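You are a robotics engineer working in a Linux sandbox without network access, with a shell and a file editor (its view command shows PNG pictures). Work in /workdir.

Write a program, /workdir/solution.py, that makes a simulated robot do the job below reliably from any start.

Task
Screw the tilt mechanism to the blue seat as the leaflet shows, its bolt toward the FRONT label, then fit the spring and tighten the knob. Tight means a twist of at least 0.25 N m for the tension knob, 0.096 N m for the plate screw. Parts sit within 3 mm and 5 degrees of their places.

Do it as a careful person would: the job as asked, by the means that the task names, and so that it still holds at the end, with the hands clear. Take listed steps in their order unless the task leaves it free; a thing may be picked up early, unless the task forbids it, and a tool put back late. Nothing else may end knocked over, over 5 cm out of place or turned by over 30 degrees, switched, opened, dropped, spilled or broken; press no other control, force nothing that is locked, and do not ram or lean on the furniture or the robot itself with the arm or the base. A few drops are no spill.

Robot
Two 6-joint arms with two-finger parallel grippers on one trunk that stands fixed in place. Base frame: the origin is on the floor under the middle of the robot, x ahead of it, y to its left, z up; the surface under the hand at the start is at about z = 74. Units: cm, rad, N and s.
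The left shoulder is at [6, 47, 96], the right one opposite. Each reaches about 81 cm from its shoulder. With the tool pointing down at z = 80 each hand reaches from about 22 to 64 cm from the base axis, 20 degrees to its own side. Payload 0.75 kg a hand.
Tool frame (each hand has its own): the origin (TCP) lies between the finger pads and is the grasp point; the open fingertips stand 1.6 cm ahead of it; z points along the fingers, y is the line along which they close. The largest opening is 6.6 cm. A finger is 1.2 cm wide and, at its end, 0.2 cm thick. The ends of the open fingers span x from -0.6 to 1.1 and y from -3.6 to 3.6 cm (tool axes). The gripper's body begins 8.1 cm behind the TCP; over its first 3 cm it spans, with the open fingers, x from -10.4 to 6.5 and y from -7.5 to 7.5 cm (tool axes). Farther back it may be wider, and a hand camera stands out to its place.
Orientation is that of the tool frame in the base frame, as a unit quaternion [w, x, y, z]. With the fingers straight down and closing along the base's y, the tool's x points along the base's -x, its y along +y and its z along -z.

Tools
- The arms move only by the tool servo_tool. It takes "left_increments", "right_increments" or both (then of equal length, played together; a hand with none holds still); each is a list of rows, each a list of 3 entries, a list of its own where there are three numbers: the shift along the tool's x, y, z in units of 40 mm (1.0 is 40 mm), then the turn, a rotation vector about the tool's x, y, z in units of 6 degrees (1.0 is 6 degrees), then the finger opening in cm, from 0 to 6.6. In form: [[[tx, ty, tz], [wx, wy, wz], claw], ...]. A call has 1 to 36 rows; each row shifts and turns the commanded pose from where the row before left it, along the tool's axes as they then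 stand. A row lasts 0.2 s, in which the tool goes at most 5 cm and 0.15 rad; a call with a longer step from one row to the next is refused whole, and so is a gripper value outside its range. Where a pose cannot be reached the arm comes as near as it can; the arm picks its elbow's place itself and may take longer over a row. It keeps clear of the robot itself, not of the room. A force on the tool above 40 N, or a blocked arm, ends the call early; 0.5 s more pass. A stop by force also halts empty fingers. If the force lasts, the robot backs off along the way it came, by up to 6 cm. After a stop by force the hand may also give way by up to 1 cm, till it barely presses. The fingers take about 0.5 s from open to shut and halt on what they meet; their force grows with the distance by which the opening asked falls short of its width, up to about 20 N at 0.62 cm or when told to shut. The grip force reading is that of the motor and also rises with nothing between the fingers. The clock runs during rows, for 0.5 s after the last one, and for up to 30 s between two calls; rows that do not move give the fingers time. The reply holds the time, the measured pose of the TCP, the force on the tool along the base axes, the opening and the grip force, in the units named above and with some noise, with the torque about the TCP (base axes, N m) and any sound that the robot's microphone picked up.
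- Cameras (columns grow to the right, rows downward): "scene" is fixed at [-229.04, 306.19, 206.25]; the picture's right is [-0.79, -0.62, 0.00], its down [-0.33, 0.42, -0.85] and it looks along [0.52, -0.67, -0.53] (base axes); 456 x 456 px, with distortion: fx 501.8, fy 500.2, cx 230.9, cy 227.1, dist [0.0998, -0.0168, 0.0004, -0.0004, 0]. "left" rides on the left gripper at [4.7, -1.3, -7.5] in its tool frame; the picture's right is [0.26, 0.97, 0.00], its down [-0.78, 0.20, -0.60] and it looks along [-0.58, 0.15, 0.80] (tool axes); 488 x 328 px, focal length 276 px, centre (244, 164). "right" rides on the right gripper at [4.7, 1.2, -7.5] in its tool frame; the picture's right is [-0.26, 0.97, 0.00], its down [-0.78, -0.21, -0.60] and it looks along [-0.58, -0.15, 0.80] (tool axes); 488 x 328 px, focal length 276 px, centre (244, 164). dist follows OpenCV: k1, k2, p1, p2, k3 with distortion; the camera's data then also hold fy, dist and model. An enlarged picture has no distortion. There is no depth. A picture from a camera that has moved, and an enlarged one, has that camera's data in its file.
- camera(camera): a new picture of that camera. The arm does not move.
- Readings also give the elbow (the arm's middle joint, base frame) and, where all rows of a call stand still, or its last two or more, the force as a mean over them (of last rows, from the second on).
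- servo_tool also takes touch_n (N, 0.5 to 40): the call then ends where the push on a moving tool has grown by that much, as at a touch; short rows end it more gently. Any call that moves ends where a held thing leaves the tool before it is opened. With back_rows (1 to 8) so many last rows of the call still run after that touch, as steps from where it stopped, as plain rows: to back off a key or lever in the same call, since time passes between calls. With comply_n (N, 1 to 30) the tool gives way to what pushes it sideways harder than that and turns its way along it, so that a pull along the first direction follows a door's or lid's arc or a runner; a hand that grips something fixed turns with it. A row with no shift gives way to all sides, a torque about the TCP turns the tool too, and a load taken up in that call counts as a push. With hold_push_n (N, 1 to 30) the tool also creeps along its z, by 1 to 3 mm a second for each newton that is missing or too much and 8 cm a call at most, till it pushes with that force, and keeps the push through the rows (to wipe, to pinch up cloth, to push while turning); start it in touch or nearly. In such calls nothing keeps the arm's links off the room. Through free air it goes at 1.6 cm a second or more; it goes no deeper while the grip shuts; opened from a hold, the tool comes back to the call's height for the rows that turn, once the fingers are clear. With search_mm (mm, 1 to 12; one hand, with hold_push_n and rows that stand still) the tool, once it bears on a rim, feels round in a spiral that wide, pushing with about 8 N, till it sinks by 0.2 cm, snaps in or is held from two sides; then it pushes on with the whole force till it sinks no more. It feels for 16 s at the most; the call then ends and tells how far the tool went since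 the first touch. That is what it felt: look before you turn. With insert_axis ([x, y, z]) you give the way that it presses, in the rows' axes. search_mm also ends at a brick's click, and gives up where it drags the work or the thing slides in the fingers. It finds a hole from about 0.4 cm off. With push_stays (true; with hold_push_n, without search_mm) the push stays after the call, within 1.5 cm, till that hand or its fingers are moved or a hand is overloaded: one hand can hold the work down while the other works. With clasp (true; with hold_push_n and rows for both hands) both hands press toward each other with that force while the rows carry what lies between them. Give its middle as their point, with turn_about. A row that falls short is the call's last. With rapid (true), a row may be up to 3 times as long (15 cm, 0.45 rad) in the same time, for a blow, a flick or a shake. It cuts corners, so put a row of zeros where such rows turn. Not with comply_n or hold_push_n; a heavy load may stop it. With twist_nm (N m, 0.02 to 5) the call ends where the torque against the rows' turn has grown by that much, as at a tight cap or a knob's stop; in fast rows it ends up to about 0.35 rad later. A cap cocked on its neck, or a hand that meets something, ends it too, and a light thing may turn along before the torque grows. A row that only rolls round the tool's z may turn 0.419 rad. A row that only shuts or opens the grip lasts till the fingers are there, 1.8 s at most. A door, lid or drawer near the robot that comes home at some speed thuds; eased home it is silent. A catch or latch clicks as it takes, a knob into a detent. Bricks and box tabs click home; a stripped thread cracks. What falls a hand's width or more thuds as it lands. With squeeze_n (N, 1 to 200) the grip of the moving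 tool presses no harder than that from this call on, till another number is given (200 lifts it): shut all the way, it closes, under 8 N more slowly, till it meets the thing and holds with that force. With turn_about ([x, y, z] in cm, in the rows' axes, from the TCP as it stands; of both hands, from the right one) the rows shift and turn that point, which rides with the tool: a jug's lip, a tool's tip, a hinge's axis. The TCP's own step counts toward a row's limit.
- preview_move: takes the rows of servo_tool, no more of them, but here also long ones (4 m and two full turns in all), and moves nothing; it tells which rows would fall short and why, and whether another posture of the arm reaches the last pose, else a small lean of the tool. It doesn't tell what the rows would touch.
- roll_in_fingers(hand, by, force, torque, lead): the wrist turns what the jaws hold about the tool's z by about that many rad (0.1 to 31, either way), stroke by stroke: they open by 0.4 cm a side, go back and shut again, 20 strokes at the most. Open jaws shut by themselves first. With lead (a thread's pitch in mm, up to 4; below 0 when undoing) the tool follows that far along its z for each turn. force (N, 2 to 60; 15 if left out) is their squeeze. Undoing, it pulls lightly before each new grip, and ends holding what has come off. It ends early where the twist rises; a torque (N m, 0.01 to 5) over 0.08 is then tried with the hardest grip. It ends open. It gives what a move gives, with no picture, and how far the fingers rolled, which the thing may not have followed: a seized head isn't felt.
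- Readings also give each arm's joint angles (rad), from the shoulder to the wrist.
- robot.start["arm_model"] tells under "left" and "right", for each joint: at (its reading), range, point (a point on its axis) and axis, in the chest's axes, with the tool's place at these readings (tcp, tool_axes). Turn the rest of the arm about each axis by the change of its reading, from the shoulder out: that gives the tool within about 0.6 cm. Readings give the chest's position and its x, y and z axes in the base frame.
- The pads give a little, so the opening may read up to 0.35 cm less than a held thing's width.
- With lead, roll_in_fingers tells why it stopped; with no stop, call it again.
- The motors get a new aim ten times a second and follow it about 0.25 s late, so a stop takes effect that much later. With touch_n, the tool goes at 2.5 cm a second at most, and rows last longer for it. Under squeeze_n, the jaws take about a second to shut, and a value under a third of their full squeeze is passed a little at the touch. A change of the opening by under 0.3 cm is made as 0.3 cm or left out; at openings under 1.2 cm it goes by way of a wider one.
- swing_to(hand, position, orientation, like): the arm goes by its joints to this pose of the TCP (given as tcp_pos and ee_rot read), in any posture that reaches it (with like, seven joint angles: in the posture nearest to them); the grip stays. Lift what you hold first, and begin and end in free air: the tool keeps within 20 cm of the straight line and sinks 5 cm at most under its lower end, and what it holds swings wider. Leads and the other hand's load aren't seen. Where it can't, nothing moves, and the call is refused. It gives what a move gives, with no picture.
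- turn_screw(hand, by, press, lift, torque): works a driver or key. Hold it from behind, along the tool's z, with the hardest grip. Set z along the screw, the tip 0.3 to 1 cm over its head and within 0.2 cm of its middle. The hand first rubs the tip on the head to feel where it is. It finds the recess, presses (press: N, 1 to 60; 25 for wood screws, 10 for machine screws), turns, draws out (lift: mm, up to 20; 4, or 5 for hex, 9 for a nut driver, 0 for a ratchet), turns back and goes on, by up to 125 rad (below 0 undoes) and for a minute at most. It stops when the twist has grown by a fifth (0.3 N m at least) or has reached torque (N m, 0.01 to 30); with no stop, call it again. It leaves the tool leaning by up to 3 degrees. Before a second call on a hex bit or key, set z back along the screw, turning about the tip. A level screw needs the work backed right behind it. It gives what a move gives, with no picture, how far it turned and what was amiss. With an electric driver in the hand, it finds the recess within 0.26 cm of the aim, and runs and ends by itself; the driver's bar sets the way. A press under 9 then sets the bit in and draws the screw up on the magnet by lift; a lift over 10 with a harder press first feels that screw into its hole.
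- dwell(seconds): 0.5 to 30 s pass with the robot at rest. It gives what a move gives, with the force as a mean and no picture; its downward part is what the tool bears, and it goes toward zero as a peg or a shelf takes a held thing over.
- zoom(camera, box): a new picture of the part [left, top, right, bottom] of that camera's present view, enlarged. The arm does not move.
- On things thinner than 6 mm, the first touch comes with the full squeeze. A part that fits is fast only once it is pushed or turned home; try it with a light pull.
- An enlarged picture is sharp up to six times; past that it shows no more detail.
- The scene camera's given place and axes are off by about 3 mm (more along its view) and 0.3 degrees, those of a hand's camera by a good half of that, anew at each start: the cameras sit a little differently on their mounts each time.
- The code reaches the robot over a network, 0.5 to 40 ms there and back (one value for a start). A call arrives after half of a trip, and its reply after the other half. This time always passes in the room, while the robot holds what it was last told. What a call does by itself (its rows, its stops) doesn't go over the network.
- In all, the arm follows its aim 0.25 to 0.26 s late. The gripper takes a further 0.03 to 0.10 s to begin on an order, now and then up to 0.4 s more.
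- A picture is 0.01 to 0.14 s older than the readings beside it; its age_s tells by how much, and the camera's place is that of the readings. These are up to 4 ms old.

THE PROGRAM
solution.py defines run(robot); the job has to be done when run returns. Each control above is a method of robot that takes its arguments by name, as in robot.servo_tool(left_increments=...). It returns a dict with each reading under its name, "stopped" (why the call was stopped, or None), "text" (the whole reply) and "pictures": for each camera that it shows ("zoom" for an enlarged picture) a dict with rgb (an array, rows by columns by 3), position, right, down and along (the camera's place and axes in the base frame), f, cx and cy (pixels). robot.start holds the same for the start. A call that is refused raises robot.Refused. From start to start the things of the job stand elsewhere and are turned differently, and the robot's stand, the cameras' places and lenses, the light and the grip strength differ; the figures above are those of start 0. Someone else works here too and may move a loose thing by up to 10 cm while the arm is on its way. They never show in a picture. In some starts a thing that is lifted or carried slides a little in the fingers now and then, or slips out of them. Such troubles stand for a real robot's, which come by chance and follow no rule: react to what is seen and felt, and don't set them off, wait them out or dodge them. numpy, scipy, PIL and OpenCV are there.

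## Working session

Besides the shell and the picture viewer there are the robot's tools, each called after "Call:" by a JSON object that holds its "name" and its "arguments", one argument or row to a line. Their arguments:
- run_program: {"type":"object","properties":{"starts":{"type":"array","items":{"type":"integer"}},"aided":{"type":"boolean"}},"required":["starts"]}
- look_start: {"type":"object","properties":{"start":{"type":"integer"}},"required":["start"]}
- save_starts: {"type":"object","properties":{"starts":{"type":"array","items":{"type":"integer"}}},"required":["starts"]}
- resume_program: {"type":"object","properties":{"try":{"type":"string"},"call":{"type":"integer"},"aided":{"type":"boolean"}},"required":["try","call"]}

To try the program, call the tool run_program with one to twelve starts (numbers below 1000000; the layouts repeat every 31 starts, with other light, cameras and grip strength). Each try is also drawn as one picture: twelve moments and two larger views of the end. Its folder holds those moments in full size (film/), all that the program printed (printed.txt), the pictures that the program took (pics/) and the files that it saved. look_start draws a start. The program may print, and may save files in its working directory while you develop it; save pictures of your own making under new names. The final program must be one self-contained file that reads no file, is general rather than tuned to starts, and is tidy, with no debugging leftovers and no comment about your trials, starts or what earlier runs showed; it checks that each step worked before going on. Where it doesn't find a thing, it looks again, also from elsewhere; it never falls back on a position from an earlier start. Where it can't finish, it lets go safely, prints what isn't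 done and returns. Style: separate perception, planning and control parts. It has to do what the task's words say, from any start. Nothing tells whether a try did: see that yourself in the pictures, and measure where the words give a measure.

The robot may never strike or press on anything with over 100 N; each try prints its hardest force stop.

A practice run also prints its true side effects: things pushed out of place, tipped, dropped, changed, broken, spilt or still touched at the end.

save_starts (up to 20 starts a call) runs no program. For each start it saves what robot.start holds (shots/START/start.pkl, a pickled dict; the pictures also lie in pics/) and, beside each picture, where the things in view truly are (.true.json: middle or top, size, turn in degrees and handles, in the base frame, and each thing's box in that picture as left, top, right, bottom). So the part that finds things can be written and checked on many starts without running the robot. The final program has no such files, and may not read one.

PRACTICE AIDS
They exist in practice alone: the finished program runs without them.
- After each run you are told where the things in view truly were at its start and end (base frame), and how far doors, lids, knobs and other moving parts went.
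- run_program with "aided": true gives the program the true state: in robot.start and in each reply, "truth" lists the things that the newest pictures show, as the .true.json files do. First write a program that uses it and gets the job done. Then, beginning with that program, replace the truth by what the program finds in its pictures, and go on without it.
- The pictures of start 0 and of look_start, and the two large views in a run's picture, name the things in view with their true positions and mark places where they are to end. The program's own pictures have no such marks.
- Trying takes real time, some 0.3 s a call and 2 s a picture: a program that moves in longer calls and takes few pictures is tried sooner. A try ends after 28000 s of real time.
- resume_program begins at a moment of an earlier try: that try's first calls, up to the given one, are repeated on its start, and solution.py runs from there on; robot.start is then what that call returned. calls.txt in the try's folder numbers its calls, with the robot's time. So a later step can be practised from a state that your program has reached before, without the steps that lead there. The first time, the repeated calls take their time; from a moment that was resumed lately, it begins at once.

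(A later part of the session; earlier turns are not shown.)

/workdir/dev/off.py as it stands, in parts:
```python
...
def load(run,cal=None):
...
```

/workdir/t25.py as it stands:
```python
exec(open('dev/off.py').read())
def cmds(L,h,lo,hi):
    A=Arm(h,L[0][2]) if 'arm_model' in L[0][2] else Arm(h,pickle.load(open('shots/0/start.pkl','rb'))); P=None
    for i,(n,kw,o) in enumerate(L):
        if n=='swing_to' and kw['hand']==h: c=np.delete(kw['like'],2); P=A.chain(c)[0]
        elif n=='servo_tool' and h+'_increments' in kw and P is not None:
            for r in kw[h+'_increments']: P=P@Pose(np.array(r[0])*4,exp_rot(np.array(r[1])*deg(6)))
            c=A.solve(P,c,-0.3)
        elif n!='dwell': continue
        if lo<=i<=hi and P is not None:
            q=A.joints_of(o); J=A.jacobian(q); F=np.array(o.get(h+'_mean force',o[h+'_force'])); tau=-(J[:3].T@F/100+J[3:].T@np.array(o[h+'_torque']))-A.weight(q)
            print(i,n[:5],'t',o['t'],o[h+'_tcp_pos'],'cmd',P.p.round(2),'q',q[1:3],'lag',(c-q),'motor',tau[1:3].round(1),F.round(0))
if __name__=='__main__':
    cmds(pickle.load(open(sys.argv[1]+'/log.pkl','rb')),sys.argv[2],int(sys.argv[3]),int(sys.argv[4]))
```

```bash
cd /workdir; cat src/40_planning.py; cat src/25_parts.py
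```

```text
# ======================================================================================
# Planning
# ======================================================================================

class Box:
    """An obstacle: the span from low to high in some frame."""

    def __init__(self, low, high, frame=Pose()):
        self.centre = frame(np.add(low, high) / 2)
        self.R = frame.R
        self.half = np.subtract(high, low) / 2

    def distance(self, points):
        d = np.abs((points - self.centre) @ self.R) - self.half
        return np.linalg.norm(np.maximum(d, 0), axis=-1) + np.minimum(d.max(-1), 0)

    def blocks(self, eye, points):
        """Which lines of sight from the eye to the points pass through the box."""
        a = (eye - self.centre) @ self.R
        d = (np.atleast_2d(points) - eye) @ self.R + 1e-9
        t0, t1 = (-self.half - a) / d, (self.half - a) / d
        return np.maximum(np.minimum(t0, t1).max(-1), 0) < np.minimum(np.maximum(t0, t1).min(-1), 0.97)


class Body:
    """Spheres (x, y, z, radius) that cover an arm, its gripper and what that holds."""

    FINGERTIP = [(0.0, 0.1, 1.0, 0.7), (0.1, 0.3, -0.5, 1.1)]
    FINGER = [(0.2, 0.7, -2.5, 1.7), (-1.3, 1.2, -5.0, 1.7), (1.9, 1.2, -5.0, 1.7)]
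    PALM = ([(x, y, -8.4, 1.8) for x in (-1.1, 1.1) for y in (-6.3, -3.2, 0.0, 3.2, 6.3)]
            + [(-1.2, 0, -11.5, 3.7), (-6.0, 0, -12.0, 2.9), (-9.3, 0, -11.4, 3.2), (-1.0, 0, -15.5, 3.5)])
    ALONG = np.linspace(0.0, 1.0, 8)[:, None]

    def __init__(self, arm):
        self.arm = arm
        self.opening = 6.6
        self.load = np.zeros((0, 4))
        self.weight = 0.0

    def burden(self, postures):
        """For each posture, how hard it is for the shoulder to rise; beyond 1 it can only hold or sink."""
        elbow, wrist, R = self.arm.links(postures)
        out = np.linalg.norm((wrist - self.arm.shoulder)[:, :2], axis=1, keepdims=True)
        out = (wrist - self.arm.shoulder) * [1, 1, 0] / out
        elbow, wrist, tool = ((v * out).sum(1) for v in (elbow - self.arm.shoulder, wrist - self.arm.shoulder, R[:, :, 2]))
        return (8.2 * elbow + 10.1 * wrist + 66 * tool + 1.12 * self.weight * (wrist + self.arm.hand * tool)) / 1050

    def hand_spheres(self, tips, load):
        fingers = [(x, side * (y + self.opening / 2), z, r) for side in (-1, 1)
                   for x, y, z, r in self.FINGER + (self.FINGERTIP if tips else [])]
        camera = [(3.3, 1.2 * self.arm.side, -8.6, 1.0), (5.3, 1.2 * self.arm.side, -8.0, 1.4)]
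        return np.vstack([fingers, self.PALM, camera] + ([self.load] if tips and load else []))

    def spheres(self, postures, tips=True, load=True):
        """Centres (posture, sphere, xyz) and radii: eight on the forearm, eight on the upper arm, then the hand."""
        elbow, wrist, R = self.arm.links(postures)
        hand = self.hand_spheres(tips, load)
        centres = np.concatenate([
            wrist[:, None] + self.ALONG * (elbow - wrist)[:, None],
            elbow[:, None] + 0.7 * self.ALONG * (self.arm.shoulder - elbow)[:, None],
            wrist[:, None] + (hand[:, :3] + [0, 0, self.arm.hand]) @ R.transpose(0, 2, 1)], axis=1)
        return centres, np.r_[[3.4] * 8, [4.5] * 8, hand[:, 3]]


class Planner:
    """Finds postures and paths for one arm among the obstacles and the other arm."""

    MARGIN = 2.0
    LEVER = np.array([50.0, 55.0, 45.0, 16.0, 24.0, 13.0])
    TRUNK = Box([-30, -60, 0], [12, 60, 99]), Box([-30, -18, 0], [12, 18, 190])

    def __init__(self, body, obstacles):
        """obstacles maps names to lists of boxes."""
        self.body = body
        self.arm = body.arm
        self.obstacles = obstacles
        self.other = None
        self.random = np.random.default_rng(0)

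    def clearance(self, postures, ignore=(), tips=True):
        """For each posture, the least distance to anything that it should not touch."""
        centres, radii = self.body.spheres(postures, tips)
        hand, sizes = centres[:, 16:], radii[16:]
        gaps = [box.distance(centres) - radii for name, boxes in self.obstacles.items()
                if name not in ignore for box in boxes]
        gaps += [box.distance(hand) - sizes for box in self.TRUNK]
        gaps.append(self._gaps(hand, sizes, centres[:, 3:16], radii[3:16]) + 1.5)
        if "other arm" not in ignore:
            gaps.append(self._gaps(centres, radii, *self.other.body.spheres(self.other.q)) - 0.5)
        return np.min([gap.min(1) for gap in gaps], axis=0)

    @staticmethod
    def _gaps(a, ra, b, rb):
        square = (a * a).sum(-1)[..., None] + (b * b).sum(-1)[:, None] - 2 * a @ b.transpose(0, 2, 1)
        return (np.sqrt(np.maximum(square, 0)) - rb).min(-1) - ra

    def strain(self, q):
        """How awkward a posture is: stretched, near a joint's end, or with the wrist nearly straight."""
        room = np.minimum(q - Arm.LOW, Arm.HIGH - q)
        return (np.sum(np.maximum(0.3 - room, 0)) * 6 + max(0.35 - abs(q[4]), 0) * 8
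                + max(0.65 - q[2], 0) * 5 + max(q[2] - 2.3, 0) * 2)

    def distance(self, a, b):
        return np.linalg.norm((a - b) * self.LEVER, axis=-1)

    def line(self, start, goal, step=2.0):
        """Postures along a straight line from a posture to a pose; None if a part is out of reach."""
        begin = self.arm.tool(start)
        count = max(1, math.ceil(max(norm(goal.p - begin.p), 20 * norm(log_rot(goal.R @ begin.R.T))) / step))
        path = [start]
        for i in range(1, count + 1):
            q = self.arm.solve(begin.toward(goal, i / count), path[-1], 0.02)
            if q is None or np.abs(q - path[-1]).max() > 0.7:
                return None
            path.append(q)
        return path

    def vantages(self, target, distance, slant, count, ignore=(), margin=3.0):
        """Random free postures whose camera looks at a target from a range of distances and of angles to the vertical."""
        found = []
        for _ in range(60 * count):
            turns = self.random.uniform([-math.pi, slant[0], -math.pi], [math.pi, slant[1], math.pi])
            R = leaning(*turns)
            sight = R @ unit(np.r_[self.random.normal(size=2) * [0.1, 0.15] + [0, -0.1], 1.0])
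            camera = Pose(target - sight * self.random.uniform(*distance), R)
            found += [q for q in self.arm.postures(camera @ self.arm.mount.inverse(), 0.1) if abs(q[4]) > 0.15]
            if len(found) >= 3 * count:
                break
        found = np.array(found).reshape(-1, 6)
        return list(found[self.clearance(found, ignore) > margin]) if len(found) else []

    def in_sight(self, q, points, ignore=(), border=12):
        """Which points the camera would show at a posture, with nothing in the way."""
        view = View(self.arm, q, self.body.opening, spheres=self.other.cover())
        seen, eye = view.shows(points, border, 0.5), view.pose.p
        for name, boxes in self.obstacles.items():
            for box in boxes if name not in ignore else ():
                seen &= ~box.blocks(eye, points)
        return seen

    def in_order(self, start, postures):
        """The postures, each time going on to the nearest."""
        left, ordered = list(postures), [start]
        while left:
            ordered.append(left.pop(int(self.distance(np.array(left), ordered[-1]).argmin())))
        return ordered[1:]

    def leg(self, a, b, steady):
        """Close-set postures from a to b: a straight joint move, or one that keeps the hand's tilt."""
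        count = 2 + int(self.distance(a, b) / 2.0)
        return self.arm.between(a, b, count + 1) if steady else np.linspace(a, b, count)

    def route(self, start, goal, steady=False, ignore=(), rounds=500):
        """The corners of a free path between two postures, or None."""
        ends = np.array([start, goal])
        at_ends = self.clearance(ends, ignore)

        def free(a, b, sense=1):
            """How far one gets from a toward b (with sense -1: in coming from there); None if nowhere."""
            steps = self.leg(a, b, steady)
            if steps is None:
                return None
            near_ends = (at_ends - 0.3 + 0.12 * self.distance(steps[:, None], ends)).min(1)
            good = self.clearance(steps, ignore) >= np.minimum(self.MARGIN, near_ends)
            good[1:] &= (sense * np.diff(steps[:, 1]) > -0.004) | (self.body.burden(steps[1:]) < 1)
            return b if good.all() else steps[good.argmin() - 2] if good.argmin() > 3 else None

        if steady and start[4] * goal[4] < 0:
            return None
        path = [start, goal] if free(start, goal) is goal else self._grow(start, goal, free, steady, rounds)
        return path and self._shorten(path, free, steady)

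    def _sample(self, anchor, steady):
        """A random posture round another one, likelier above it and nearer to the robot."""
        pose = self.arm.tool(anchor)
        while True:
            wide = self.random.random()
            turn = rot_z(self.random.normal() * 1.5 * wide)
            if not steady:
                turn = turn @ exp_rot(self.random.normal(size=3) * 0.6 * wide)
            shift = (self.random.normal(size=3) * [16, 22, 9] + [-4, 0, 10]) * wide + 2 * UP
            found = [q for q in self.arm.postures(Pose(pose.p + shift, turn @ pose.R))
                     if not steady or q[4] * anchor[4] > 0]
            if found:
                return found[self.random.integers(len(found))]

    def _grow(self, start, goal, free, steady, rounds):
        """Grows a tree from each end until they meet."""
        trees = [[(start, None)], [(goal, None)]]

        def reach(tree, target):
            index = int(self.distance(np.array([q for q, _ in tree]), target).argmin())
            reached = free(tree[index][0], target, 1 if tree is trees[0] else -1)
            if reached is not None:
                tree.append((reached, index))
            return reached

        for turn in range(rounds):
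            one, other = trees[turn % 2], trees[1 - turn % 2]
            anchors = trees[self.random.integers(2)]
            reached = reach(one, self._sample(anchors[int(len(anchors) * self.random.random() ** 2)][0], steady))
            if reached is not None and reach(other, reached) is reached:
                halves = []
                for tree in trees:
                    halves.append([tree[-1]])
                    while halves[-1][-1][1] is not None:
                        halves[-1].append(tree[halves[-1][-1][1]])
                return [q for q, _ in halves[0][::-1] + halves[1][1:]]
        return None

    def _shorten(self, path, free, steady):
        def without_detours(path):
            kept = [0]
            while kept[-1] < len(path) - 1:
                kept.append(next(j for j in range(len(path) - 1, kept[-1], -1)
                                 if j == kept[-1] + 1 or free(path[kept[-1]], path[j]) is path[j]))
            return [path[i] for i in kept]

        path = without_detours(path)
        for _ in range(14 * (len(path) - 2)):
            i = self.random.integers(1, len(path) - 1)
            side = self.leg(path[i], path[i + self.random.choice([-1, 1])], steady)
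            across = self.leg(path[i - 1], path[i + 1], steady)
            if across is not None:
                side = self.leg(path[i], across[self.random.integers(len(across))], steady)
            moved = None if side is None else side[len(side) // 3]
            if moved is not None and free(path[i - 1], moved) is moved and free(moved, path[i + 1]) is path[i + 1]:
                path[i] = moved
        return without_detours(path)

    def stands(self, pose, way, back, ignore=(), margin=0.5):
        """The postures for a pose that the hand can come up to along a way: (strain, posture, posture back cm before)."""
        found = []
        for q in self.arm.postures(pose, 0.08):
            path = self.line(q, pose.shifted(-back * np.asarray(way))) if q[2] > 0.42 and abs(q[4]) > 0.12 else None
            if path is not None and path[-1][2] > 0.3 and self.clearance(path, ignore, tips=False).min() > margin:
                found.append((max(self.strain(path[0]), self.strain(path[-1])), q, path[-1]))
        return sorted(found, key=lambda stand: stand[0])


# ---- the things: their sizes, and the edges by which they are known

TABLE = 74.0


def grid(xs, ys, z=0.0):
    return np.array([[(x, y, z) for x in xs] for y in ys])


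class Seat:
    """Frame: the middle of the inserts, on the upturned underside; x toward the FRONT label."""

    TOP = TABLE + 5.8
    HOLES = np.array([[10.5, 7.5, 0], [-10.5, 7.5, 0], [-10.5, -7.5, 0], [10.5, -7.5, 0]])
    NUT = [Outline.circle([0, 0, 0], 0.92), Outline.circle([0, 0, 0], 0.29, -1, count=24),
           Outline.circle([0, 0, 0], 0.92, shade=warmth, count=24)]
    LABEL = grid(np.linspace(12.8, 15.2, 7), np.linspace(-3.5, 3.5, 15))


def mirrored(quarter):
    """A polygon from its corners in the first quadrant."""
    half = np.vstack([quarter, np.array(quarter)[::-1] * [-1, 1]])
    return np.vstack([half, -half])


class Mechanism:
    """Frame: the middle of the holes, on the plate's underside; x toward the bolt."""

    NAME, STEP, PERIOD, SCORE, SHARE = "tilt mechanism", 0.3, 2 * math.pi, 0.35, 0.35
    PLATE, HOLE = 0.28, 0.367
    BOLT = np.array([5.5, 0.0, 9.76])
    RIM = Outline.polygon(mirrored([(11.52, 0.5), (11.65, 3.3), (12.0, 6.0), (12.0, 8.3), (11.5, 8.9), (9.3, 8.9),
                                    (8.7, 8.2), (8.05, 6.85), (6.8, 5.6), (4.6, 4.8), (0.5, 4.64)]),
                          PLATE, -1, 0.6, depth=-PLATE)
    MARKS = [Outline.rectangle((-10.0, -2.3), (-8.0, 2.3), PLATE), Outline.circle([-2.2, 0, 5.08], 1.9, count=32),
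             Outline.circle([-2.2, 0, 5.08], 1.5, -1, count=32)]
    EDGES = [RIM] + MARKS
    BOXES = [((-12, -9, 0), (12, 9, 0.3)), ((-4.7, -2.8, 0), (8.2, 2.8, 4.0)), ((-4.1, -1.9, 0), (-0.3, 1.9, 5.1)),
             ((5.0, -0.5, 0), (6.0, 0.5, 9.8)), ((-5.5, 0, 0), (0.5, 19.7, 3.2))]
    SPHERES = ([(x, y, 0.6, 0.6) for x in (-11.4, 11.4) for y in (-8.3, -3, 3, 8.3)]
               + [(x, 0, 2.5, 2.8) for x in (-3, 2, 6)] + [(5.5, 0, 9, 0.8), (-2.5, 11, 2.3, 1), (-2.5, 17.5, 2.3, 2.2)])
    WEIGHT, WIDTH, SOCKET = 11.0, 5.57, 3.75
    HOUSING_GRIPS = [Pose([0.3, 0, z], leaning(0, deg(lean))) for z, lean in ((2.3, 0), (2.3, 12), (2.6, 25), (3.0, 38))]
    # Grips of the round socket with the very fingertips, to slide the mechanism from any side.
    SOCKET_GRIPS = [Pose([-2.2, 0, 4.3 + 0.5 * math.sin(deg(lean))], leaning(deg(azimuth), deg(lean))) @ Pose([0, 0, -1.5])
                    for azimuth in range(0, 360, 15) for lean in (10, 25, 38, 48)]


class ScrewBlock:
    NAME, STEP, PERIOD, SCORE, SHARE = "screw block", 0.25, math.pi, 0.25, 0.4
    EDGES = [Outline.rectangle((-7.5, -2.2), (7.5, 2.2), 2.0, shade=redness, depth=2.0)]
    HEADS = np.array([[x, 0, 3.15] for x in (-5.25, -1.75, 1.75, 5.25)])
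    BOXES = [((-7.5, -2.2, 0), (7.5, 2.2, 2.0)), ((-5.8, -0.5, 0), (5.8, 0.5, 3.15))]


class Spring:
    NAME, STEP, PERIOD, SCORE, SHARE = "spring", 0.12, 0, 0.4, 0.3
    HEIGHT = 4.0
    EDGES = [Outline.circle([0, 0, 3.8], 1.05, -1), Outline.circle([0, 0, 3.8], 1.5, -1, shade=warmth, depth=-3.6)]
    BOXES = [((-1.5, -1.5, 0), (1.5, 1.5, HEIGHT))]


class Knob:
    NAME, STEP, PERIOD, SCORE, SHARE = "tension knob", 0.15, 0, 0.55, 0.5
    HEIGHT = 4.8
    EDGES = [Outline.circle([0, 0, HEIGHT], 2.08), Outline.circle([0, 0, HEIGHT], 0.42, -1, count=24)]
    BOXES = [((-2.6, -2.6, 0), (2.6, 2.6, HEIGHT))]


class ToolBlock:
    """Frame: x toward the electric driver's hole."""

    NAME, STEP, PERIOD, SCORE, SHARE = "tool block", 0.3, math.pi, 0.2, 0.3
    EDGES = [Outline.rectangle((-9.5, -3.5), (9.5, 3.5), 7.0, shade=redness, depth=7.0, spacing=0.4)]
    HOLE = np.array([4.2, 0.0, 0.6])
    BOXES = [((-9.5, -3.5, 0), (9.5, 3.5, 7.0)), ((-6.0, -1.8, 0), (-2.4, 1.8, 19.7))]


class Driver:
    """Frame: the tip of the bit."""

    NAME, STEP, PERIOD, SCORE, SHARE = "electric screwdriver", 0.08, math.pi / 2, 0.3, 0.35
    LENGTH = 22.0
    EDGES = [Outline.polygon(mirrored([(0.5, 0.08), (0.08, 0.08), (0.08, 0.5)]), LENGTH, -1, 0.08, shade=warmth),
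             Outline.rectangle((-2.05, -2.05), (2.05, 2.05), LENGTH - 0.2, shade=warmth, depth=10.5)]
    BOXES = [((-2.1, -2.6, 8.6), (2.1, 2.1, LENGTH)), ((-0.4, -0.4, 0), (0.4, 0.4, 9))]
```

```bash
cd /workdir; cat src/20_vision.py src/30_perception.py
```

```text
# ======================================================================================
# Perception
# ======================================================================================

FOCAL = 275.5
SIZE = np.array([488.0, 328.0])


class View:
    """A picture of a hand's camera. Its place follows the arm's calibration."""

    FINGER = np.array([(x, y, z) for xs, ys, z in (((-0.6, 0.6), (-0.05, 0.3), 1.7), ((-2.0, 2.4), (-0.05, 2.0), -2.8),
                                                   ((-2.8, 3.3), (-0.05, 2.6), -4.6), ((-2.8, 3.3), (-0.05, 2.6), -6.2))
                       for x in xs for y in ys])
    FINGER_FACES = ConvexHull(FINGER).equations

    def __init__(self, arm, q, gap, picture=None, spheres=None):
        """spheres are the centres and radii that cover the other arm."""
        self.arm = arm
        self.q = q
        self.gap = gap
        self.spheres = spheres
        self.f, self.centre = FOCAL, SIZE / 2
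        self._clear = None
        if picture is not None:
            self.rgb = picture["rgb"].astype(np.float32)
            self.f, self.centre = picture["f"], np.array([picture["cx"], picture["cy"]])

    @property
    def pose(self):
        return self.arm.camera(self.q)

    def project(self, points):
        local = self.pose.inverse()(points)
        return local[..., :2] / np.maximum(local[..., 2:], 0.1) * self.f + self.centre

    def rays(self, pixels):
        flat = (np.asarray(pixels, float) - self.centre) / self.f
        return np.concatenate([flat, np.ones_like(flat[..., :1])], axis=-1) @ self.pose.R.T

    def on_level(self, pixels, z):
        """Where the pixels' rays meet a level plane."""
        rays, eye = self.rays(pixels), self.pose.p
        return eye + rays * (z - eye[2]) / rays[..., 2:]

    def shows(self, points, border=1.0, slack=0.1):
        """Which points lie in the picture and not behind a finger or the other arm."""
        pixels = self.project(points)
        seen = ((pixels > border) & (pixels < SIZE - border)).all(-1)
        eye = self.arm.mount.p
        sight = self.arm.tool(self.q).inverse()(points) - eye
        for side in (np.array([1, 1, 1]), np.array([1, -1, 1])):
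            outside = self.FINGER_FACES[:, :3] @ (eye * side - [0, self.gap / 2, 0]) + self.FINGER_FACES[:, 3] - slack
            rate = (sight * side) @ self.FINGER_FACES[:, :3].T + 1e-9
            crossing = -outside / rate
            seen &= np.where(rate < 0, crossing, 0).max(-1) > np.where(rate > 0, crossing, 1).min(-1).clip(max=1)
        if self.spheres is not None:
            sight, centres = points - self.pose.p, self.spheres[0] - self.pose.p
            along, length = sight @ centres.T, (sight ** 2).sum(-1, keepdims=True)
            share = np.clip(along / length, 0, 1)
            seen &= ((centres ** 2).sum(1) - 2 * share * along + share ** 2 * length > self.spheres[1] ** 2).all(-1)
        return seen

    def clear(self):
        """A coarse picture of where distant things would show."""
        if self._clear is None:
            pixels = np.dstack(np.meshgrid(np.arange(2, SIZE[0], 4), np.arange(2, SIZE[1], 4)))
            self._clear = self.shows(self.pose.p + 60 * self.rays(pixels), 0, 0.3).astype(np.uint8)
        return self._clear

    def sample(self, points):
        """The colours at a grid of points in space."""
        pixels = (self.project(points) - 0.5).astype(np.float32)
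        return cv2.remap(self.rgb, pixels[..., 0], pixels[..., 1], cv2.INTER_CUBIC, borderMode=cv2.BORDER_REPLICATE)

    def grain(self, point):
        """The size of a pixel at a point."""
        return norm(point - self.pose.p) / self.f


def brightness(rgb):
    return np.log(np.maximum(rgb.mean(-1), 0) + 25)


def warmth(rgb):
    """High for yellow, orange and wood; near zero for grey, black and steel."""
    return 4 * (rgb[..., 0] - rgb[..., 2]) / (np.maximum(rgb.sum(-1), 0) + 90)


def redness(rgb):
    """High for wood; near zero for the table, grey and steel."""
    return 12 * (rgb[..., 0] - rgb[..., 1]) / (np.maximum(rgb.sum(-1), 0) + 90)


class Outline:
    """Points along an edge, with the directions that lead from its higher shade to its lower one.

    A wall of some depth may hang from the edge, facing outward (depth > 0) or inward (depth < 0).
    Where that wall shows, the edge to be seen is its foot. A glossy edge may be brighter on either side.
    """

    def __init__(self, points, outward, shade=brightness, depth=0.0, glossy=False):
        self.points = np.array(points, float)
        self.outward = np.array(outward, float)
        self.shade = shade
        self.depth = depth
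        self.glossy = glossy

    def part(self, which):
        return Outline(self.points[which], self.outward[which], self.shade, self.depth, self.glossy)

    @classmethod
    def circle(cls, centre, radius, sign=1, count=48, **options):
        """A level circle; with sign 1 the shade is higher inside."""
        angles = np.arange(count) * 2 * math.pi / count
        spokes = np.c_[np.cos(angles), np.sin(angles), np.zeros(count)]
        return cls(centre + radius * spokes, sign * spokes, **options)

    @classmethod
    def polygon(cls, corners, z, sign=1, spacing=0.3, **options):
        """A level polygon with its corners counter-clockwise."""
        points, outward = [], []
        for a, b in zip(corners, np.roll(corners, -1, axis=0)):
            count, along = max(1, round(norm(b - a) / spacing)), unit(b - a)
            points += [[*(a + (b - a) * (i + 0.5) / count), z] for i in range(count)]
            outward += [[sign * along[1], -sign * along[0], 0.0]] * count
        return cls(points, outward, **options)

    @classmethod
    def rectangle(cls, low, high, z, **options):
        return cls.polygon(np.array([low, (high[0], low[1]), high, (low[0], high[1])], float), z, **options)

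    def at(self, pose, eye):
        """The edge as it shows from a point when its thing is at a pose."""
        points, outward = pose(self.points), self.outward @ pose.R.T
        wall = self.depth * ((eye - points) * outward).sum(1) > 0
        return Outline(points - np.outer(wall * abs(self.depth), pose.R[:, 2]), outward, self.shade)

    def trace(self, view, reach):
        """For each point: how far outward the edge really lies, how clear it is (0 to 1), and if it is in view."""
        across = np.linalg.norm(view.project(self.points + 0.01 * self.outward) - view.project(self.points), axis=1)
        step = np.maximum(0.005 / np.maximum(across, 1e-6), reach / 30)
        marks = np.arange(-36, 37)
        offsets = step[:, None] * marks
        strip = self.shade(view.sample(self.points[:, None] + offsets[..., None] * self.outward[:, None]))
        fall = -cv2.sepFilter2D(strip, -1, np.float32([-1, -3, -4, -3, 0, 3, 4, 3, 1]) / 11, np.float32([1]))
        best = np.where(np.abs(offsets) <= np.maximum(reach, step[:, None]), fall, -9)[:, 1:-1].argmax(1) + 1
        before, peak, after = (fall[np.arange(len(best)), best + k] for k in (-1, 0, 1))
        fraction = np.clip((before - after) / np.minimum(2 * (before - 2 * peak + after), -1e-6), -1, 1)
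        found = (marks[best] + fraction) * step
        shown = view.shows(self.points + found[:, None] * self.outward, 3, 0.25)
        real = (peak >= before) & (peak >= after) & shown
        return found, real * np.clip(peak / 0.15 - 0.2, 0, 1), shown


def robust_solve(A, b, weights, scale, prior):
    """Least squares that lets go of residuals well beyond scale. Gives the solution and each row's last weight."""
    x = np.zeros(A.shape[1])
    for spread in scale * np.array([30, 10, 5, 3, 2, 1.5, 1, 1, 1]):
        w = weights / (1 + ((A @ x - b) / spread) ** 2) ** 2
        x = np.linalg.solve(A.T @ (A * w[:, None]) + np.diag((scale / np.asarray(prior)) ** 2), A.T @ (w * b))
    return x, w


def fit_outlines(views, outlines, pose, reach, free="xy", needed=0.6):
    """Moves a pose until its outlines lie on the edges in the views.

    free names what may change: x, y, z, t (turn), a and b (tilts). Gives the pose and the share of the points in
    view that fit; if less than the needed part of them is in view, the lacking ones count as misfits.
    """
    prior = [(3.0 if name in "xyz" else 0.5) if name in free else 1e-7 for name in "xyzabt"] + [0.03] * len(outlines)
    scale = max(0.02, 0.6 * min(view.grain(pose.p) for view in views))
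    for share in (1.0, 0.5, 0.25):
        rows, misses, weights, in_view = [], [], [], 0
        for view, (k, outline) in itertools.product(views, enumerate(outlines)):
            placed = outline.at(pose, view.pose.p)
            found, clear, shown = placed.trace(view, max(reach * share, 2.5 * scale))
            sight = placed.points - view.pose.p
            tangent = np.cross(placed.outward, pose.R[:, 2])
            normal = np.cross(tangent, sight)
            normal *= (np.sign((normal * placed.outward).sum(1)) / np.linalg.norm(normal, axis=1))[:, None]
            slant = (normal * placed.outward).sum(1)
            growth = np.zeros((len(found), len(outlines)))
            growth[:, k] = 1
            rows.append(np.c_[normal, np.cross(placed.points - pose.p, normal), growth])
            misses.append(found * slant)
            weights.append(clear)
            in_view += shown.sum()
        change, weights = robust_solve(np.vstack(rows), np.concatenate(misses), np.concatenate(weights), scale, prior)
        pose = pose.nudged(change)
    return pose, weights.sum() / max(in_view, needed * len(weights) / len(views))


class Plan:
    """A view redrawn as seen from straight above, on the level of a centre point."""

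    def __init__(self, view, centre, half, step):
        cells = math.ceil(half / step)
        size, camera = (2 * cells + 1,) * 2, view.pose
        self.corner, self.step = centre - [cells * step, cells * step, 0], step
        local = camera.R.T @ np.c_[[step, 0, 0], [0, step, 0], self.corner - camera.p]
        rgb, spacing = view.rgb, step / view.grain(centre)
        if spacing > 1.3:
            rgb = cv2.GaussianBlur(rgb, (0, 0), 0.4 * spacing)

        def redrawn(image, shrink, **options):
            f, (cx, cy) = view.f / shrink, view.centre / shrink - 0.5
            return cv2.warpPerspective(image, np.array([[f, 0, cx], [0, f, cy], [0, 0, 1]]) @ local, size, **options)

        self.rgb = redrawn(rgb, 1, flags=cv2.INTER_CUBIC | cv2.WARP_INVERSE_MAP, borderMode=cv2.BORDER_REPLICATE)
        ahead = local[2, 0] * np.arange(size[0]) + local[2, 1] * np.arange(size[0])[:, None] + local[2, 2] > 1
        self.seen = ahead & (redrawn(view.clear(), 4, flags=cv2.INTER_NEAREST | cv2.WARP_INVERSE_MAP) > 0)
        self.blur = max(1.0, 0.8 * view.grain(centre) / step)

    def slopes(self, shade):
        """The direction of the shade's fall; of unit length where there is a clear edge."""
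        image = cv2.GaussianBlur(shade(self.rgb), (0, 0), self.blur)
        gx, gy = (cv2.Sobel(image, -1, *order) * self.blur / 8 for order in ((1, 0), (0, 1)))
        size = np.sqrt(gx ** 2 + gy ** 2 + 0.035 ** 2)
        return -gx / size * self.seen, -gy / size * self.seen


def facing(x, y, glossy):
    """A direction; for glossy edges with its angle doubled, so that opposite directions agree."""
    return (x * x - y * y, 2 * x * y) if glossy else (x, y)


def search(views, outlines, centre, half, step, yaws=(0.0,), count=1, needed=0.6):
    """The places within half of a centre where level outlines match the views best: (score, pose) pairs."""
    rim = math.ceil(max(np.linalg.norm(o.points[:, :2], axis=1).max() for o in outlines) / step) + 1
    outlines = outlines + [Outline(o.points - abs(o.depth) * UP, o.outward, o.shade) for o in outlines if abs(o.depth) > 1]
    layers = []
    for z, shade, glossy in dict.fromkeys((o.points[0, 2], o.shade, o.glossy) for o in outlines):
        plans = [Plan(view, centre + z * UP, half + rim * step, step) for view in views]
        own = [o for o in outlines if (o.points[0, 2], o.shade, o.glossy) == (z, shade, glossy)]
        maps = [[*facing(*plan.slopes(shade), glossy), plan.seen] for plan in plans]
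        layers.append((np.vstack([o.points for o in own]), np.vstack([o.outward for o in own]), glossy,
                       np.sum(maps, axis=0, dtype=np.float32)))
    enough = 1.15 * needed * sum(len(o.points) for o in outlines) * min(len(views), 1.5)
    best = turn = None
    for yaw in yaws:
        sums = 0
        for points, outward, glossy, maps in layers:
            cells = np.round(points @ rot_z(yaw).T / step).astype(int) + rim
            kernels = np.zeros((3, 2 * rim + 1, 2 * rim + 1), np.float32)
            for kernel, values in zip(kernels, [*facing(*(outward @ rot_z(yaw).T).T[:2], glossy), 1.0]):
                np.add.at(kernel, (cells[:, 1], cells[:, 0]), values)
            sums = sums + np.array([cv2.filter2D(image, -1, kernel)[rim:-rim, rim:-rim]
                                    for image, kernel in zip(maps, kernels)])
        score = (sums[0] + sums[1]) / np.maximum(sums[2], enough)
        turn = np.full(score.shape, yaw) if best is None else np.where(score > best, yaw, turn)
        best = score if best is None else np.maximum(best, score)
    found = []
    for _ in range(count):
        row, column = np.unravel_index(best.argmax(), best.shape)
        offset = (np.array([column, row]) - len(best) // 2) * step
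        found.append((float(best[row, column]), Pose(centre + np.r_[offset, 0], rot_z(turn[row, column]))))
        cv2.circle(best, (int(column), int(row)), rim, -1.0, -1)
    return found


# ---- finding the things

def locate(views, kind, centre, half, yaw=None, needed=0.6):
    """Looks for an upright thing of a kind within half of a centre, and near a yaw if that is given."""
    if kind.PERIOD == 0:
        yaws = [0.0]
    else:
        turn = 1.5 * kind.STEP / max(np.linalg.norm(o.points[:, :2], axis=1).max() for o in kind.EDGES)
        yaws = np.arange(0, kind.PERIOD, turn) if yaw is None else yaw + np.arange(-3, 4) * turn
    fits = [fit_outlines(views, kind.EDGES, pose, 2 * kind.STEP, "xyt" if kind.PERIOD else "xy", needed)
            for score, pose in search(views, kind.EDGES, centre, half, kind.STEP, yaws, 2, needed) if score > kind.SCORE]
    pose, share = max(fits, key=lambda fit: fit[1], default=(None, 0.0))
    return pose if share > kind.SHARE else None


def find_hole(view, centre, half):
    """The middle of a hole in the plate, on the seat's level; None if none shows."""
    top, foot = (Outline.circle([0, 0, z], Mechanism.HOLE, count=90, glossy=True) for z in (Mechanism.PLATE, 0.0))
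    far_side = foot.outward @ (view.pose.p - centre) < -0.3 * norm((view.pose.p - centre)[:2])
    score, pose = search([view], [top, foot.part(far_side)], centre, half, 0.015)[0]
    print('      hole score %.2f' % score)
    return pose.p if score > 0.36 else None


def bore_shows(view, hole, nut):
    """Tells if an insert's bore shows through a hole in the plate, at about its expected place."""
    rim = Outline.circle([0, 0, 0], 0.29, -1, count=60)
    sight = (view.pose.p - nut) / (view.pose.p - nut)[2]
    through = [np.linalg.norm((nut + rim.points + z * sight - hole)[:, :2], axis=1) for z in (0, Mechanism.PLATE)]
    rim = rim.part(np.max(through, axis=0) < Mechanism.HOLE - 0.04)
    if len(rim.points) > 15:
        score, pose = search([view], [rim], nut, 0.1, 0.015)[0]
        print('      bore %.2f' % score, len(rim.points), pose.p - nut)
    return len(rim.points) > 15 and search([view], [rim], nut, 0.1, 0.015)[0][0] > 0.6


def find_nuts(view, centre, half):
    """The seat's threaded inserts that show in a view, as points on the seat's level."""
    found = []
    for score, pose in search([view], Seat.NUT, centre, half, 0.1, count=6):
        if score > 0.55 and view.shows(Outline.circle(pose.p, 1.0).points, 3, 0.3).all():
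            pose, share = fit_outlines([view], Seat.NUT[:2], pose, 0.25)
            if share > 0.55:
                found.append(pose.p)
    return np.array(found).reshape(-1, 3)


def fit_level(model, found):
    """The level pose that brings model points nearest to found points."""
    a, b = model - model.mean(0), found - found.mean(0)
    R = rot_z(math.atan2((a[:, 0] * b[:, 1] - a[:, 1] * b[:, 0]).sum(), (a[:, :2] * b[:, :2]).sum()))
    return Pose(found.mean(0) - R @ model.mean(0), R)


def seat_from_nuts(found):
    """The seat's pose but for a half turn, from three or four inserts; None if they form no such pattern."""
    for count in (4, 3):
        for chosen in itertools.permutations(found, count):
            for model in (Seat.HOLES[:count], Seat.HOLES[-count:]):
                pose = fit_level(model, np.array(chosen))
                if np.linalg.norm(pose(model) - chosen, axis=1).max() < 1.6:
                    return pose
    return None


def label_side(views, seat):
    """+1 if the yellow FRONT label lies toward the pose's x, -1 if it lies opposite, 0 if that is unclear."""
    shares = []
    for side in (1, -1):
        spots = seat(Seat.LABEL * [side, 1, 1])
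        values = np.concatenate([warmth(view.sample(spots))[view.shows(spots, 2, 0.3)] for view in views])
        shares.append((values > 0.7).mean() if len(values) > 30 else None)
    front, back = shares
    if front is None or back is None or abs(front - back) < 0.3:
        return 0
    return 1 if front > back else -1


class Calibration:
    """Fits both arms' errors and the seat's place to sightings of the seat's inserts."""

    def __init__(self, arms):
        self.arms = arms
        self.sightings = []

    def add(self, view, seat, found):
        """Notes the found inserts that lie near their expected places; gives their number."""
        gaps = np.linalg.norm(seat(Seat.HOLES)[:, None] - found, axis=2)
        pairs = [(k, row.argmin()) for k, row in enumerate(gaps) if len(row) and row.min() < 5]
        if pairs:
            holes, picks = np.array(pairs).T
            self.sightings.append((view, holes, view.project(found[picks])))
        return len(pairs)

    def solve(self, seat):
        """Gives the seat's pose and each view's miss in pixels."""
        size = len(Arm.SPREAD)

        def misses(values):
            for i, arm in enumerate(self.arms):
                arm.calibrate(values[3 + i * size:3 + (i + 1) * size] * Arm.SPREAD)
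            holes = seat.nudged(np.array([values[0], values[1], 0, 0, 0, values[2] / 20]))(Seat.HOLES)
            return [view.project(holes[which]) - pixels for view, which, pixels in self.sightings]

        def residuals(values):
            return np.concatenate([miss.ravel() / 0.25 for miss in misses(values)] + [values[:3] / 10, values[3:] / 1.5])

        begin = np.concatenate([np.zeros(3)] + [arm.values / Arm.SPREAD for arm in self.arms])
        values = least_squares(residuals, begin, loss="soft_l1", f_scale=3, max_nfev=30, ftol=1e-5).x
        errors = np.array([np.abs(miss).max() for miss in misses(values)])
        return seat.nudged(np.array([values[0], values[1], 0, 0, 0, values[2] / 20])), errors

    @staticmethod
    def telling(arm, postures, points, count):
        """Of many postures, the few whose pictures of the points tell most about the arm's errors."""
        values, slopes = arm.values, []
        views = [View(arm, q, 6.6) for q in postures]
        shown = [points[view.shows(points, 20, 0.8)] for view in views]
        for change in np.vstack([np.zeros(len(values)), np.diag(0.1 * Arm.SPREAD)]):
            arm.calibrate(values + change)
            slopes.append([view.project(part).ravel() for view, part in zip(views, shown)])
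        arm.calibrate(values)
        gains = [np.array(pixels[1:]) - pixels[0] for pixels in zip(*slopes)]
        gains = [J @ J.T / (0.1 * 0.25) ** 2 for J in gains]
        known, chosen = np.eye(len(values)), []
        for _ in range(min(count, len(gains))):
            chosen.append(max((i for i in range(len(gains)) if i not in chosen),
                              key=lambda i: np.linalg.slogdet(known + gains[i])[1]))
            known = known + gains[chosen[-1]]
        return [postures[i] for i in chosen]
```

```bash
cd /workdir; cat dev/rec2.py dev/off.py dev/e31.py mk.sh par.sh sh.sh; ./sh.sh 055 | tail -30; tail -5 runs/055*/calls.txt
```

```text
import pickle,time
np.set_printoptions(precision=3, suppress=True, linewidth=170)
class Rec:
    def __init__(s, robot):
        s.base = 0; s._r = robot; s.start = robot.start; s.Refused = robot.Refused; s.log = [('start', {}, robot.start)]; s.t0=time.time()
    def __getattr__(s, name):
        def f(**kw):
            try: o = getattr(s._r, name)(**kw)
            except s.Refused as e:
                print('REFUSED',name,str(e)[:150]); raise
            s.log.append((name, kw, o)); return o
        return f
    def save(s): pickle.dump(s.log, open('log.pkl', 'wb')); print('real %.0f s, %d calls'%(time.time()-s.t0,len(s.log)))
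CAL={4:{'left': [0.01401, -0.00215, -0.00964, -0.04375, -0.00688, -0.02042, -0.00768, -0.11561, -0.05139, 0.00386, 0.00635, 0.0669, 0.04458, 0.06517, -0.00172, 0.00097, 1e-05], 'right': [0.00781, 0.00171, -0.00201, -0.02454, -0.01719, -0.00305, -0.00291, 0.1145, -0.04471, -0.00158, -0.00147, 0.16434, 0.15966, 0.01816, -0.00291, -0.00055, -0.00013]},
8:{'left': [-0.00342, 0.00643, 0.00664, -0.00038, -0.01755, 0.06659, -0.00189, 0.03259, 0.06862, -0.0007, -0.0085, -0.04134, -0.15075, 0.11043, -0.00192, 0.0006, -7e-05], 'right': [-0.00108, 0.00014, 0.00035, 0.01371, -0.02479, 0.0022, -0.00523, -0.03483, -0.03796, 0.00101, -0.00035, 0.22588, 0.05596, -0.46636, 0.00058, 0.00087, 1e-05]}}
def truth(o,name): return [t for t in o.get('truth',[]) if name in t['name']]
def notes(o): return [l[:150] for l in o['text'].split('\n') if not any(l.startswith(k) for k in ('t:','left_','right_','chest','head pan','left joints','right joints','stops so far','stopped in'))]
def tr(o,*names):
    for t in o.get('truth',[]):
        if any(n in t['name'] for n in names): print('     ',t['name'][:22],t['centre'],'yaw',t.get('yaw'),'tilt',t.get('tilt'),t.get('now',''))
def sayt(rb,H,tip=(0,0,0),tag=''):
    o=H.link.reading; P=H.pose
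    print('#%d'%(len(rb.log)-1),'t%.1f'%o['t'],tag,H.name[0],P(tip).round(2),'F',o.get(H.name+'_mean force',o[H.name+'_force']),'T',o[H.name+'_torque'],'gap',H.gap,o['stopped'] or '',notes(o) or '')
import io,base64,zlib
def ckpt(rb,J,name):
    J.link.call('dwell',seconds=0.5)
    class P(pickle.Pickler):
        def persistent_id(s,o):
            if o is rb: return 'robot'
            if o is J.link.reading: return 'reading'
            if isinstance(o,type) and globals().get(o.__name__) is o and o.__module__==Pose.__module__: return o.__name__
            if isinstance(o,View): return 'None'
    for h in (J.left,J.right): h._joints=None,None
    b=io.BytesIO(); P(b).dump(J); n=len(rb.log)-1+rb.base
    pickle.dump((n,b.getvalue()),open(name+'.ck','wb')); print('checkpoint',name,'call',n,'t',J.link.reading['t'],'cpu %.0f'%time.process_time())
def restore(rb,blob=None):
    n,b=pickle.loads(blob or zlib.decompress(base64.b64decode(CKPT if not isinstance(CKPT,dict) else CKPT[min(CKPT,key=lambda t:abs(t-rb.start["t"]))])))
    class U(pickle.Unpickler):
        def persistent_load(s,k): return rb if k=='robot' else rb.start if k=='reading' else None if k=='None' else globals()[k]
    rb.base=n; J=U(io.BytesIO(b)).load()
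    for h in (J.left,J.right): h.body.__dict__.setdefault('weight',0.0)
    J.set_seat(J.seat)
    return J
import traceback
def guarded(robot,body):
    rb=Rec(robot); import builtins; f=open('o.txt','w')
    globals()['print']=lambda *a: builtins.print('#%d'%(len(rb.log)-1+rb.base),*a,file=f,flush=True)
    try: body(rb,restore(rb) if 'CKPT' in globals() else Bench(rb))
    except Exception as e:
        print(traceback.format_exc()); builtins.print(repr(e)[:300])
    finally: rb.save(); f.close()
import glob,sys
for f_ in sorted(glob.glob('/workdir/src/[1-6]*.py')): exec(compile(open(f_).read(),f_,'exec'))
exec(open('/workdir/dev/rec2.py').read())
def load(run,cal=None):
    L=pickle.load(open(run+'/log.pkl','rb')); st=L[0][2]
    A={h:Arm(h,st) for h in ('left','right')}
    if cal:
        for h in A: A[h].calibrate(cal[h])
    last=st; out={}; prev=st
    for i,(n,kw,o) in enumerate(L):
        if 'left_tcp_pos' in o and n not in ('camera','zoom'): prev=last; last=o
        if n in('camera','zoom') and kw['camera']!='scene':
            h=kw['camera']; pic=list(o['pictures'].values())[0]
            v=View(A[h],A[h].joints_of(last),last[h+'_finger_gap'],pic); v.reply=o; v.last=last; v.prev=prev; v.i=i; v.pic=pic; out[i]=v
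    return out,L,A
def tri(obs):
    A=np.zeros((3,3)); b=np.zeros(3)
    for v,uv in obs:
        d=unit(v.rays(uv)); M=np.eye(3)-np.outer(d,d); A+=M; b+=M@v.pose.p
    P=np.linalg.solve(A,b); return P,[round(norm(v.project(P)-uv),1) for v,uv in obs]
def ortho(v,F,z,xr,yr,s=30):
    xs=np.arange(xr[0],xr[1],1/s); ys=np.arange(yr[1],yr[0],-1/s); X,Y=np.meshgrid(xs,ys)
    return v.sample(F(np.dstack([X,Y,np.full_like(X,z)])))[...,::-1].clip(0,255).astype('u1')
def tile(ims,cols,out='m1.png'):
    h=max(i.shape[0] for i in ims); w=max(i.shape[1] for i in ims)
    ims=[np.pad(i if i.ndim==3 else np.dstack([i]*3),((0,h-i.shape[0]+2),(0,w-i.shape[1]+2),(0,0))).clip(0,255).astype('u1') for i in ims]
    while len(ims)%cols: ims.append(np.zeros_like(ims[0]))
    cv2.imwrite(out,np.vstack([np.hstack(ims[i:i+cols]) for i in range(0,len(ims),cols)]))
def bgr(v): return np.ascontiguousarray(v.rgb[...,::-1]).astype('u1')
def gam(im,g=0.6): return (255*(np.clip(im,0,255)/255.)**g).astype('u1')
def loadcal(run):
    c=pickle.load(open(run+'/cal.pkl','rb')); V,L,A=load(run,c); return V,L,A,Pose(*c['seat']),c['n']

class _RB:
    def __init__(s,st): s.start=st; s.base=0; s.Refused=Exception
def loadck(run,name='cal',src=None):
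    L=pickle.load(open(run+'/log.pkl','rb')); J=restore(_RB(L[-1][2] if 'left_tcp_pos' in L[-1][2] else L[0][2]),open((src or run)+'/'+name+'.ck','rb').read())
    A={'left':J.left.arm,'right':J.right.arm}; last=L[0][2]; V={}
    base=0 if 'arm_model' in L[0][2] and L[0][2]['t']==0 else pickle.load(open((src or run)+'/'+name+'.ck','rb'))[0]
    for i,(n,kw,o) in enumerate(L):
        if 'left_tcp_pos' in o and n not in ('camera','zoom'): last=o
        if n in('camera','zoom') and kw['camera']!='scene':
            h=kw['camera']; oh='left' if h=='right' else 'right'; pic=list(o['pictures'].values())[0]
            b=Body(A[oh]); b.opening=last[oh+'_finger_gap']; c,r=b.spheres(A[oh].joints_of(last))
            v=View(A[h],A[h].joints_of(last),last[h+'_finger_gap'],pic,(c[0],r)); v.reply=o; v.last=last; v.i=i+base; V[i+base]=v
    return J,V,{i+base:l for i,l in enumerate(L)}
def draw(v,outlines,pose,s=2):
    im=cv2.resize(gam(bgr(v),0.7),None,fx=s,fy=s,interpolation=cv2.INTER_CUBIC)
    for o in outlines:
        p=o.at(pose,v.pose.p); sh=v.shows(p.points,3,0.25)
        for uv,k in zip(v.project(p.points),sh):
            if abs(uv).max()<2000: cv2.circle(im,tuple((uv*s).astype(int).tolist()),1,(0,255,0) if k else (0,0,255),-1)
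    return im
def body(rb,J):
    if J.seat is None:
        e=J.calibrate(); print(e.round(2)); print('seat',J.seat.p,math.degrees(J.seat.yaw)); ckpt(rb,J,'cal')
    MechanismStep(J).run(); ckpt(rb,J,'mech')
def run(robot): guarded(robot,body)
#!/bin/bash
cd /workdir; cat src/[1-6]*.py dev/rec2.py "$@" > solution.py
#!/bin/bash
# par.sh name devfile runs... : embeds several checkpoints, chosen by the clock at the resume
cd /workdir; n=$1; f=$2; shift; shift; cat src/[1-6]*.py dev/rec2.py $f > solution.py
python - $n "$@" >> solution.py <<'P'
import sys,base64,zlib,pickle
d={}
for r in sys.argv[2:]:
    b=open(f'{r}/{sys.argv[1]}.ck','rb').read(); n=pickle.loads(b)[0]; L=pickle.load(open(r+'/log.pkl','rb'))
    first=[l for l in open(r+'/o.txt') if 'checkpoint '+sys.argv[1]+' ' in l][-1].split(); t=float(first[first.index('t')+1])
    d[t]=base64.b64encode(zlib.compress(b)); print(r,'call',n,file=sys.stderr)
print('CKPT=%r'%d)
P
#!/bin/bash
# sh.sh N [pattern to drop] : shows the log of a run
for d in runs/$1*; do echo "== $d"; grep -v '^    \|^  File\|^$' $d/o.txt | grep -v "${2:-@@@}" | sed 's/  */ /g' | cut -c1-${W:-150} | tail -${N:-70}; done
== runs/055_start8
#139 gap 5.59 [-0.139 -0.029 0.005] [-0.076 0.001 -0.042]
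#141 Traceback (most recent call last):
<run_path>.Dropped: left hand: stopped in row 8 (left hand): the held thing left the tool; the commanded pose is now the measured one
#141 real 39 s, 38 calls
137 167.8 s swing_to
138 169.7 s servo_tool
139 171.0 s servo_tool
140 172.3 s servo_tool
141 174.4 s servo_tool
```

```bash
cd /workdir; ls runs/055_start8 runs/055_start8/film; python t25.py runs/055_start8 left 136 142; python - <<'E'
import pickle
L=pickle.load(open('/workdir/runs/055_start8/log.pkl','rb'))
for n,kw,o in L[-4:]: print(n,{k:(len(v) if isinstance(v,list) else v) for k,v in kw.items()}); print(o['text'][:1200]); print()
E
```

```text
runs/055_start8:
calls.txt
film
film.png
log.pkl
o.txt
pics
printed.txt
solution.py

runs/055_start8/film:
00_125s.png
01_132s.png
02_132s.png
03_139s.png
04_139s.png
05_147s.png
06_147s.png
07_158s.png
08_158s.png
09_166s.png
10_166s.png
11_174s.png
servo_tool {'left_increments': 7}
t: 169.7
left_tcp_pos: [41.15, 35.82, 76.67]
left_ee_rot: [0.177, 0.599, 0.769, -0.131]
left_force: [-1.6, -0.5, 1.3]
left_torque: [-0.1, 0.08, -0.07]
left_finger_gap: 6.59
left_gripper_force: 0.0
left_joint angles: [0.089, 0.435, 0.0, 2.187, 0.902, 0.538, -2.03]
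left_elbow: [24.01, 45.38, 120.71]
right_tcp_pos: [31.24, -49.2, 111.94]
right_ee_rot: [-0.017, 0.001, 1.0, -0.005]
right_force: [0.7, 0.0, -0.2]
right_torque: [-0.02, -0.04, -0.02]
right_finger_gap: 6.59
right_gripper_force: 0.0
right_joint angles: [-0.077, -0.311, 0.0, 1.696, -0.014, 1.789, -0.079]
right_elbow: [2.52, -46.69, 126.4]
left joints allow a turn about the tool's z of: [1.047, -5.061]
chest position: [-0.01, -0.01, 96.0]
chest axes: [[1.0, 0.0, 0.0], [0.0, 1.0, 0.0], [0.0, 0.0, 1.0]]
head pan, tilt: [0.185, 1.026]

servo_tool {'left_increments': 3}
t: 171.0
left_tcp_pos: [41.21, 35.84, 76.6]
left_ee_rot: [0.177, 0.6, 0.769, -0.129]
left_force: [-3.2, 0.0, 3.6]
left_mean force: [-2.47, 0.03, 3.39]
left_torque: [0.04, -0.44, 0.18]
left_finger_gap: 5.59
left_gripper_force: 22.2
left_joint angles: [0.089, 0.435, 0.0, 2.185, 0.897, 0.534, -2.025]
left_elbow: [24.01, 45.38, 120.71]
right_tcp_pos: [31.23, -49.2, 111.95]
right_ee_rot: [-0.017, 0.001, 1.0, -0.005]
right_force: [1.0, 0.3, -0.4]
right_mean force: [0.82, 0.03, 0.17]
right_torque: [0.0, -0.02, 0.0]
right_finger_gap: 6.59
right_gripper_force: 0.0
right_joint angles: [-0.077, -0.311, 0.0, 1.696, -0.014, 1.789, -0.079]
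right_elbow: [2.52, -46.69, 126.4]
left joints allow a turn about the tool's z of: [1.047, -5.061]
chest position: [-0.02, -0.02, 96.0]
chest axes: [[1.0, 0.0, 0.0001], [0.0, 1.0, 0.0001], [-0.0001, -0.0001, 1.0]]
head pan, tilt: [0.185, 1.026]

servo_tool {'left_increments': 4}
t: 172.3
left_tcp_pos: [39.72, 36.36, 76.67]
left_ee_rot: [0.178, 0.6, 0.769, -0.128]
left_force: [4.7, -0.3, -6.0]
left_torque: [0.01, -0.01, -0.08]
left_finger_gap: 5.59
left_gripper_force: 21.6
left_joint angles: [0.077, 0.407, 0.0, 2.246, 0.941, 0.518, -2.086]
left_elbow: [23.31, 45.72, 121.2]
right_tcp_pos: [31.23, -49.2, 111.95]
right_ee_rot: [-0.017, 0.001, 1.0, -0.005]
right_force: [0.7, 0.6, 0.4]
right_torque: [0.02, 0.0, 0.02]
right_finger_gap: 6.59
right_gripper_force: 0.1
right_joint angles: [-0.077, -0.311, 0.0, 1.696, -0.014, 1.789, -0.079]
right_elbow: [2.52, -46.69, 126.4]
left joints allow a turn about the tool's z of: [0.873, -5.061]
chest position: [-0.0, -0.01, 96.0]
chest axes: [[1.0, 0.0, -0.0001], [0.0, 1.0, 0.0], [0.0001, 0.0, 1.0]]
head pan, tilt: [0.185, 1.026]

servo_tool {'left_increments': 8}
t: 174.4
left_tcp_pos: [40.27, 36.33, 85.97]
left_ee_rot: [0.188, 0.599, 0.769, -0.12]
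left_force: [-1.3, 0.3, -2.4]
left_torque: [0.01, -0.06, 0.05]
left_finger_gap: 0.0
left_gripper_force: 16.3
left_joint angles: [0.079, 0.136, 0.0, 2.206, 0.651, 0.716, -1.73]
left_elbow: [15.98, 46.19, 124.9]
right_tcp_pos: [31.23, -49.2, 111.95]
right_ee_rot: [-0.017, 0.001, 1.0, -0.005]
right_force: [0.5, 0.1, -0.8]
right_torque: [0.01, -0.01, -0.02]
right_finger_gap: 6.59
right_gripper_force: 0.1
right_joint angles: [-0.077, -0.311, 0.0, 1.696, -0.014, 1.789, -0.079]
right_elbow: [2.52, -46.69, 126.4]
left joints allow a turn about the tool's z of: [1.222, -4.712]
chest position: [-0.01, -0.01, 96.0]
chest axes: [[1.0, 0.0, 0.0], [0.0, 1.0, 0.0], [0.0, 0.0, 1.0]]
head pan, tilt: [0.185, 1.026]
stopped in row 8 (left hand): the held thing left the tool; the commanded pose is now the measured one
```

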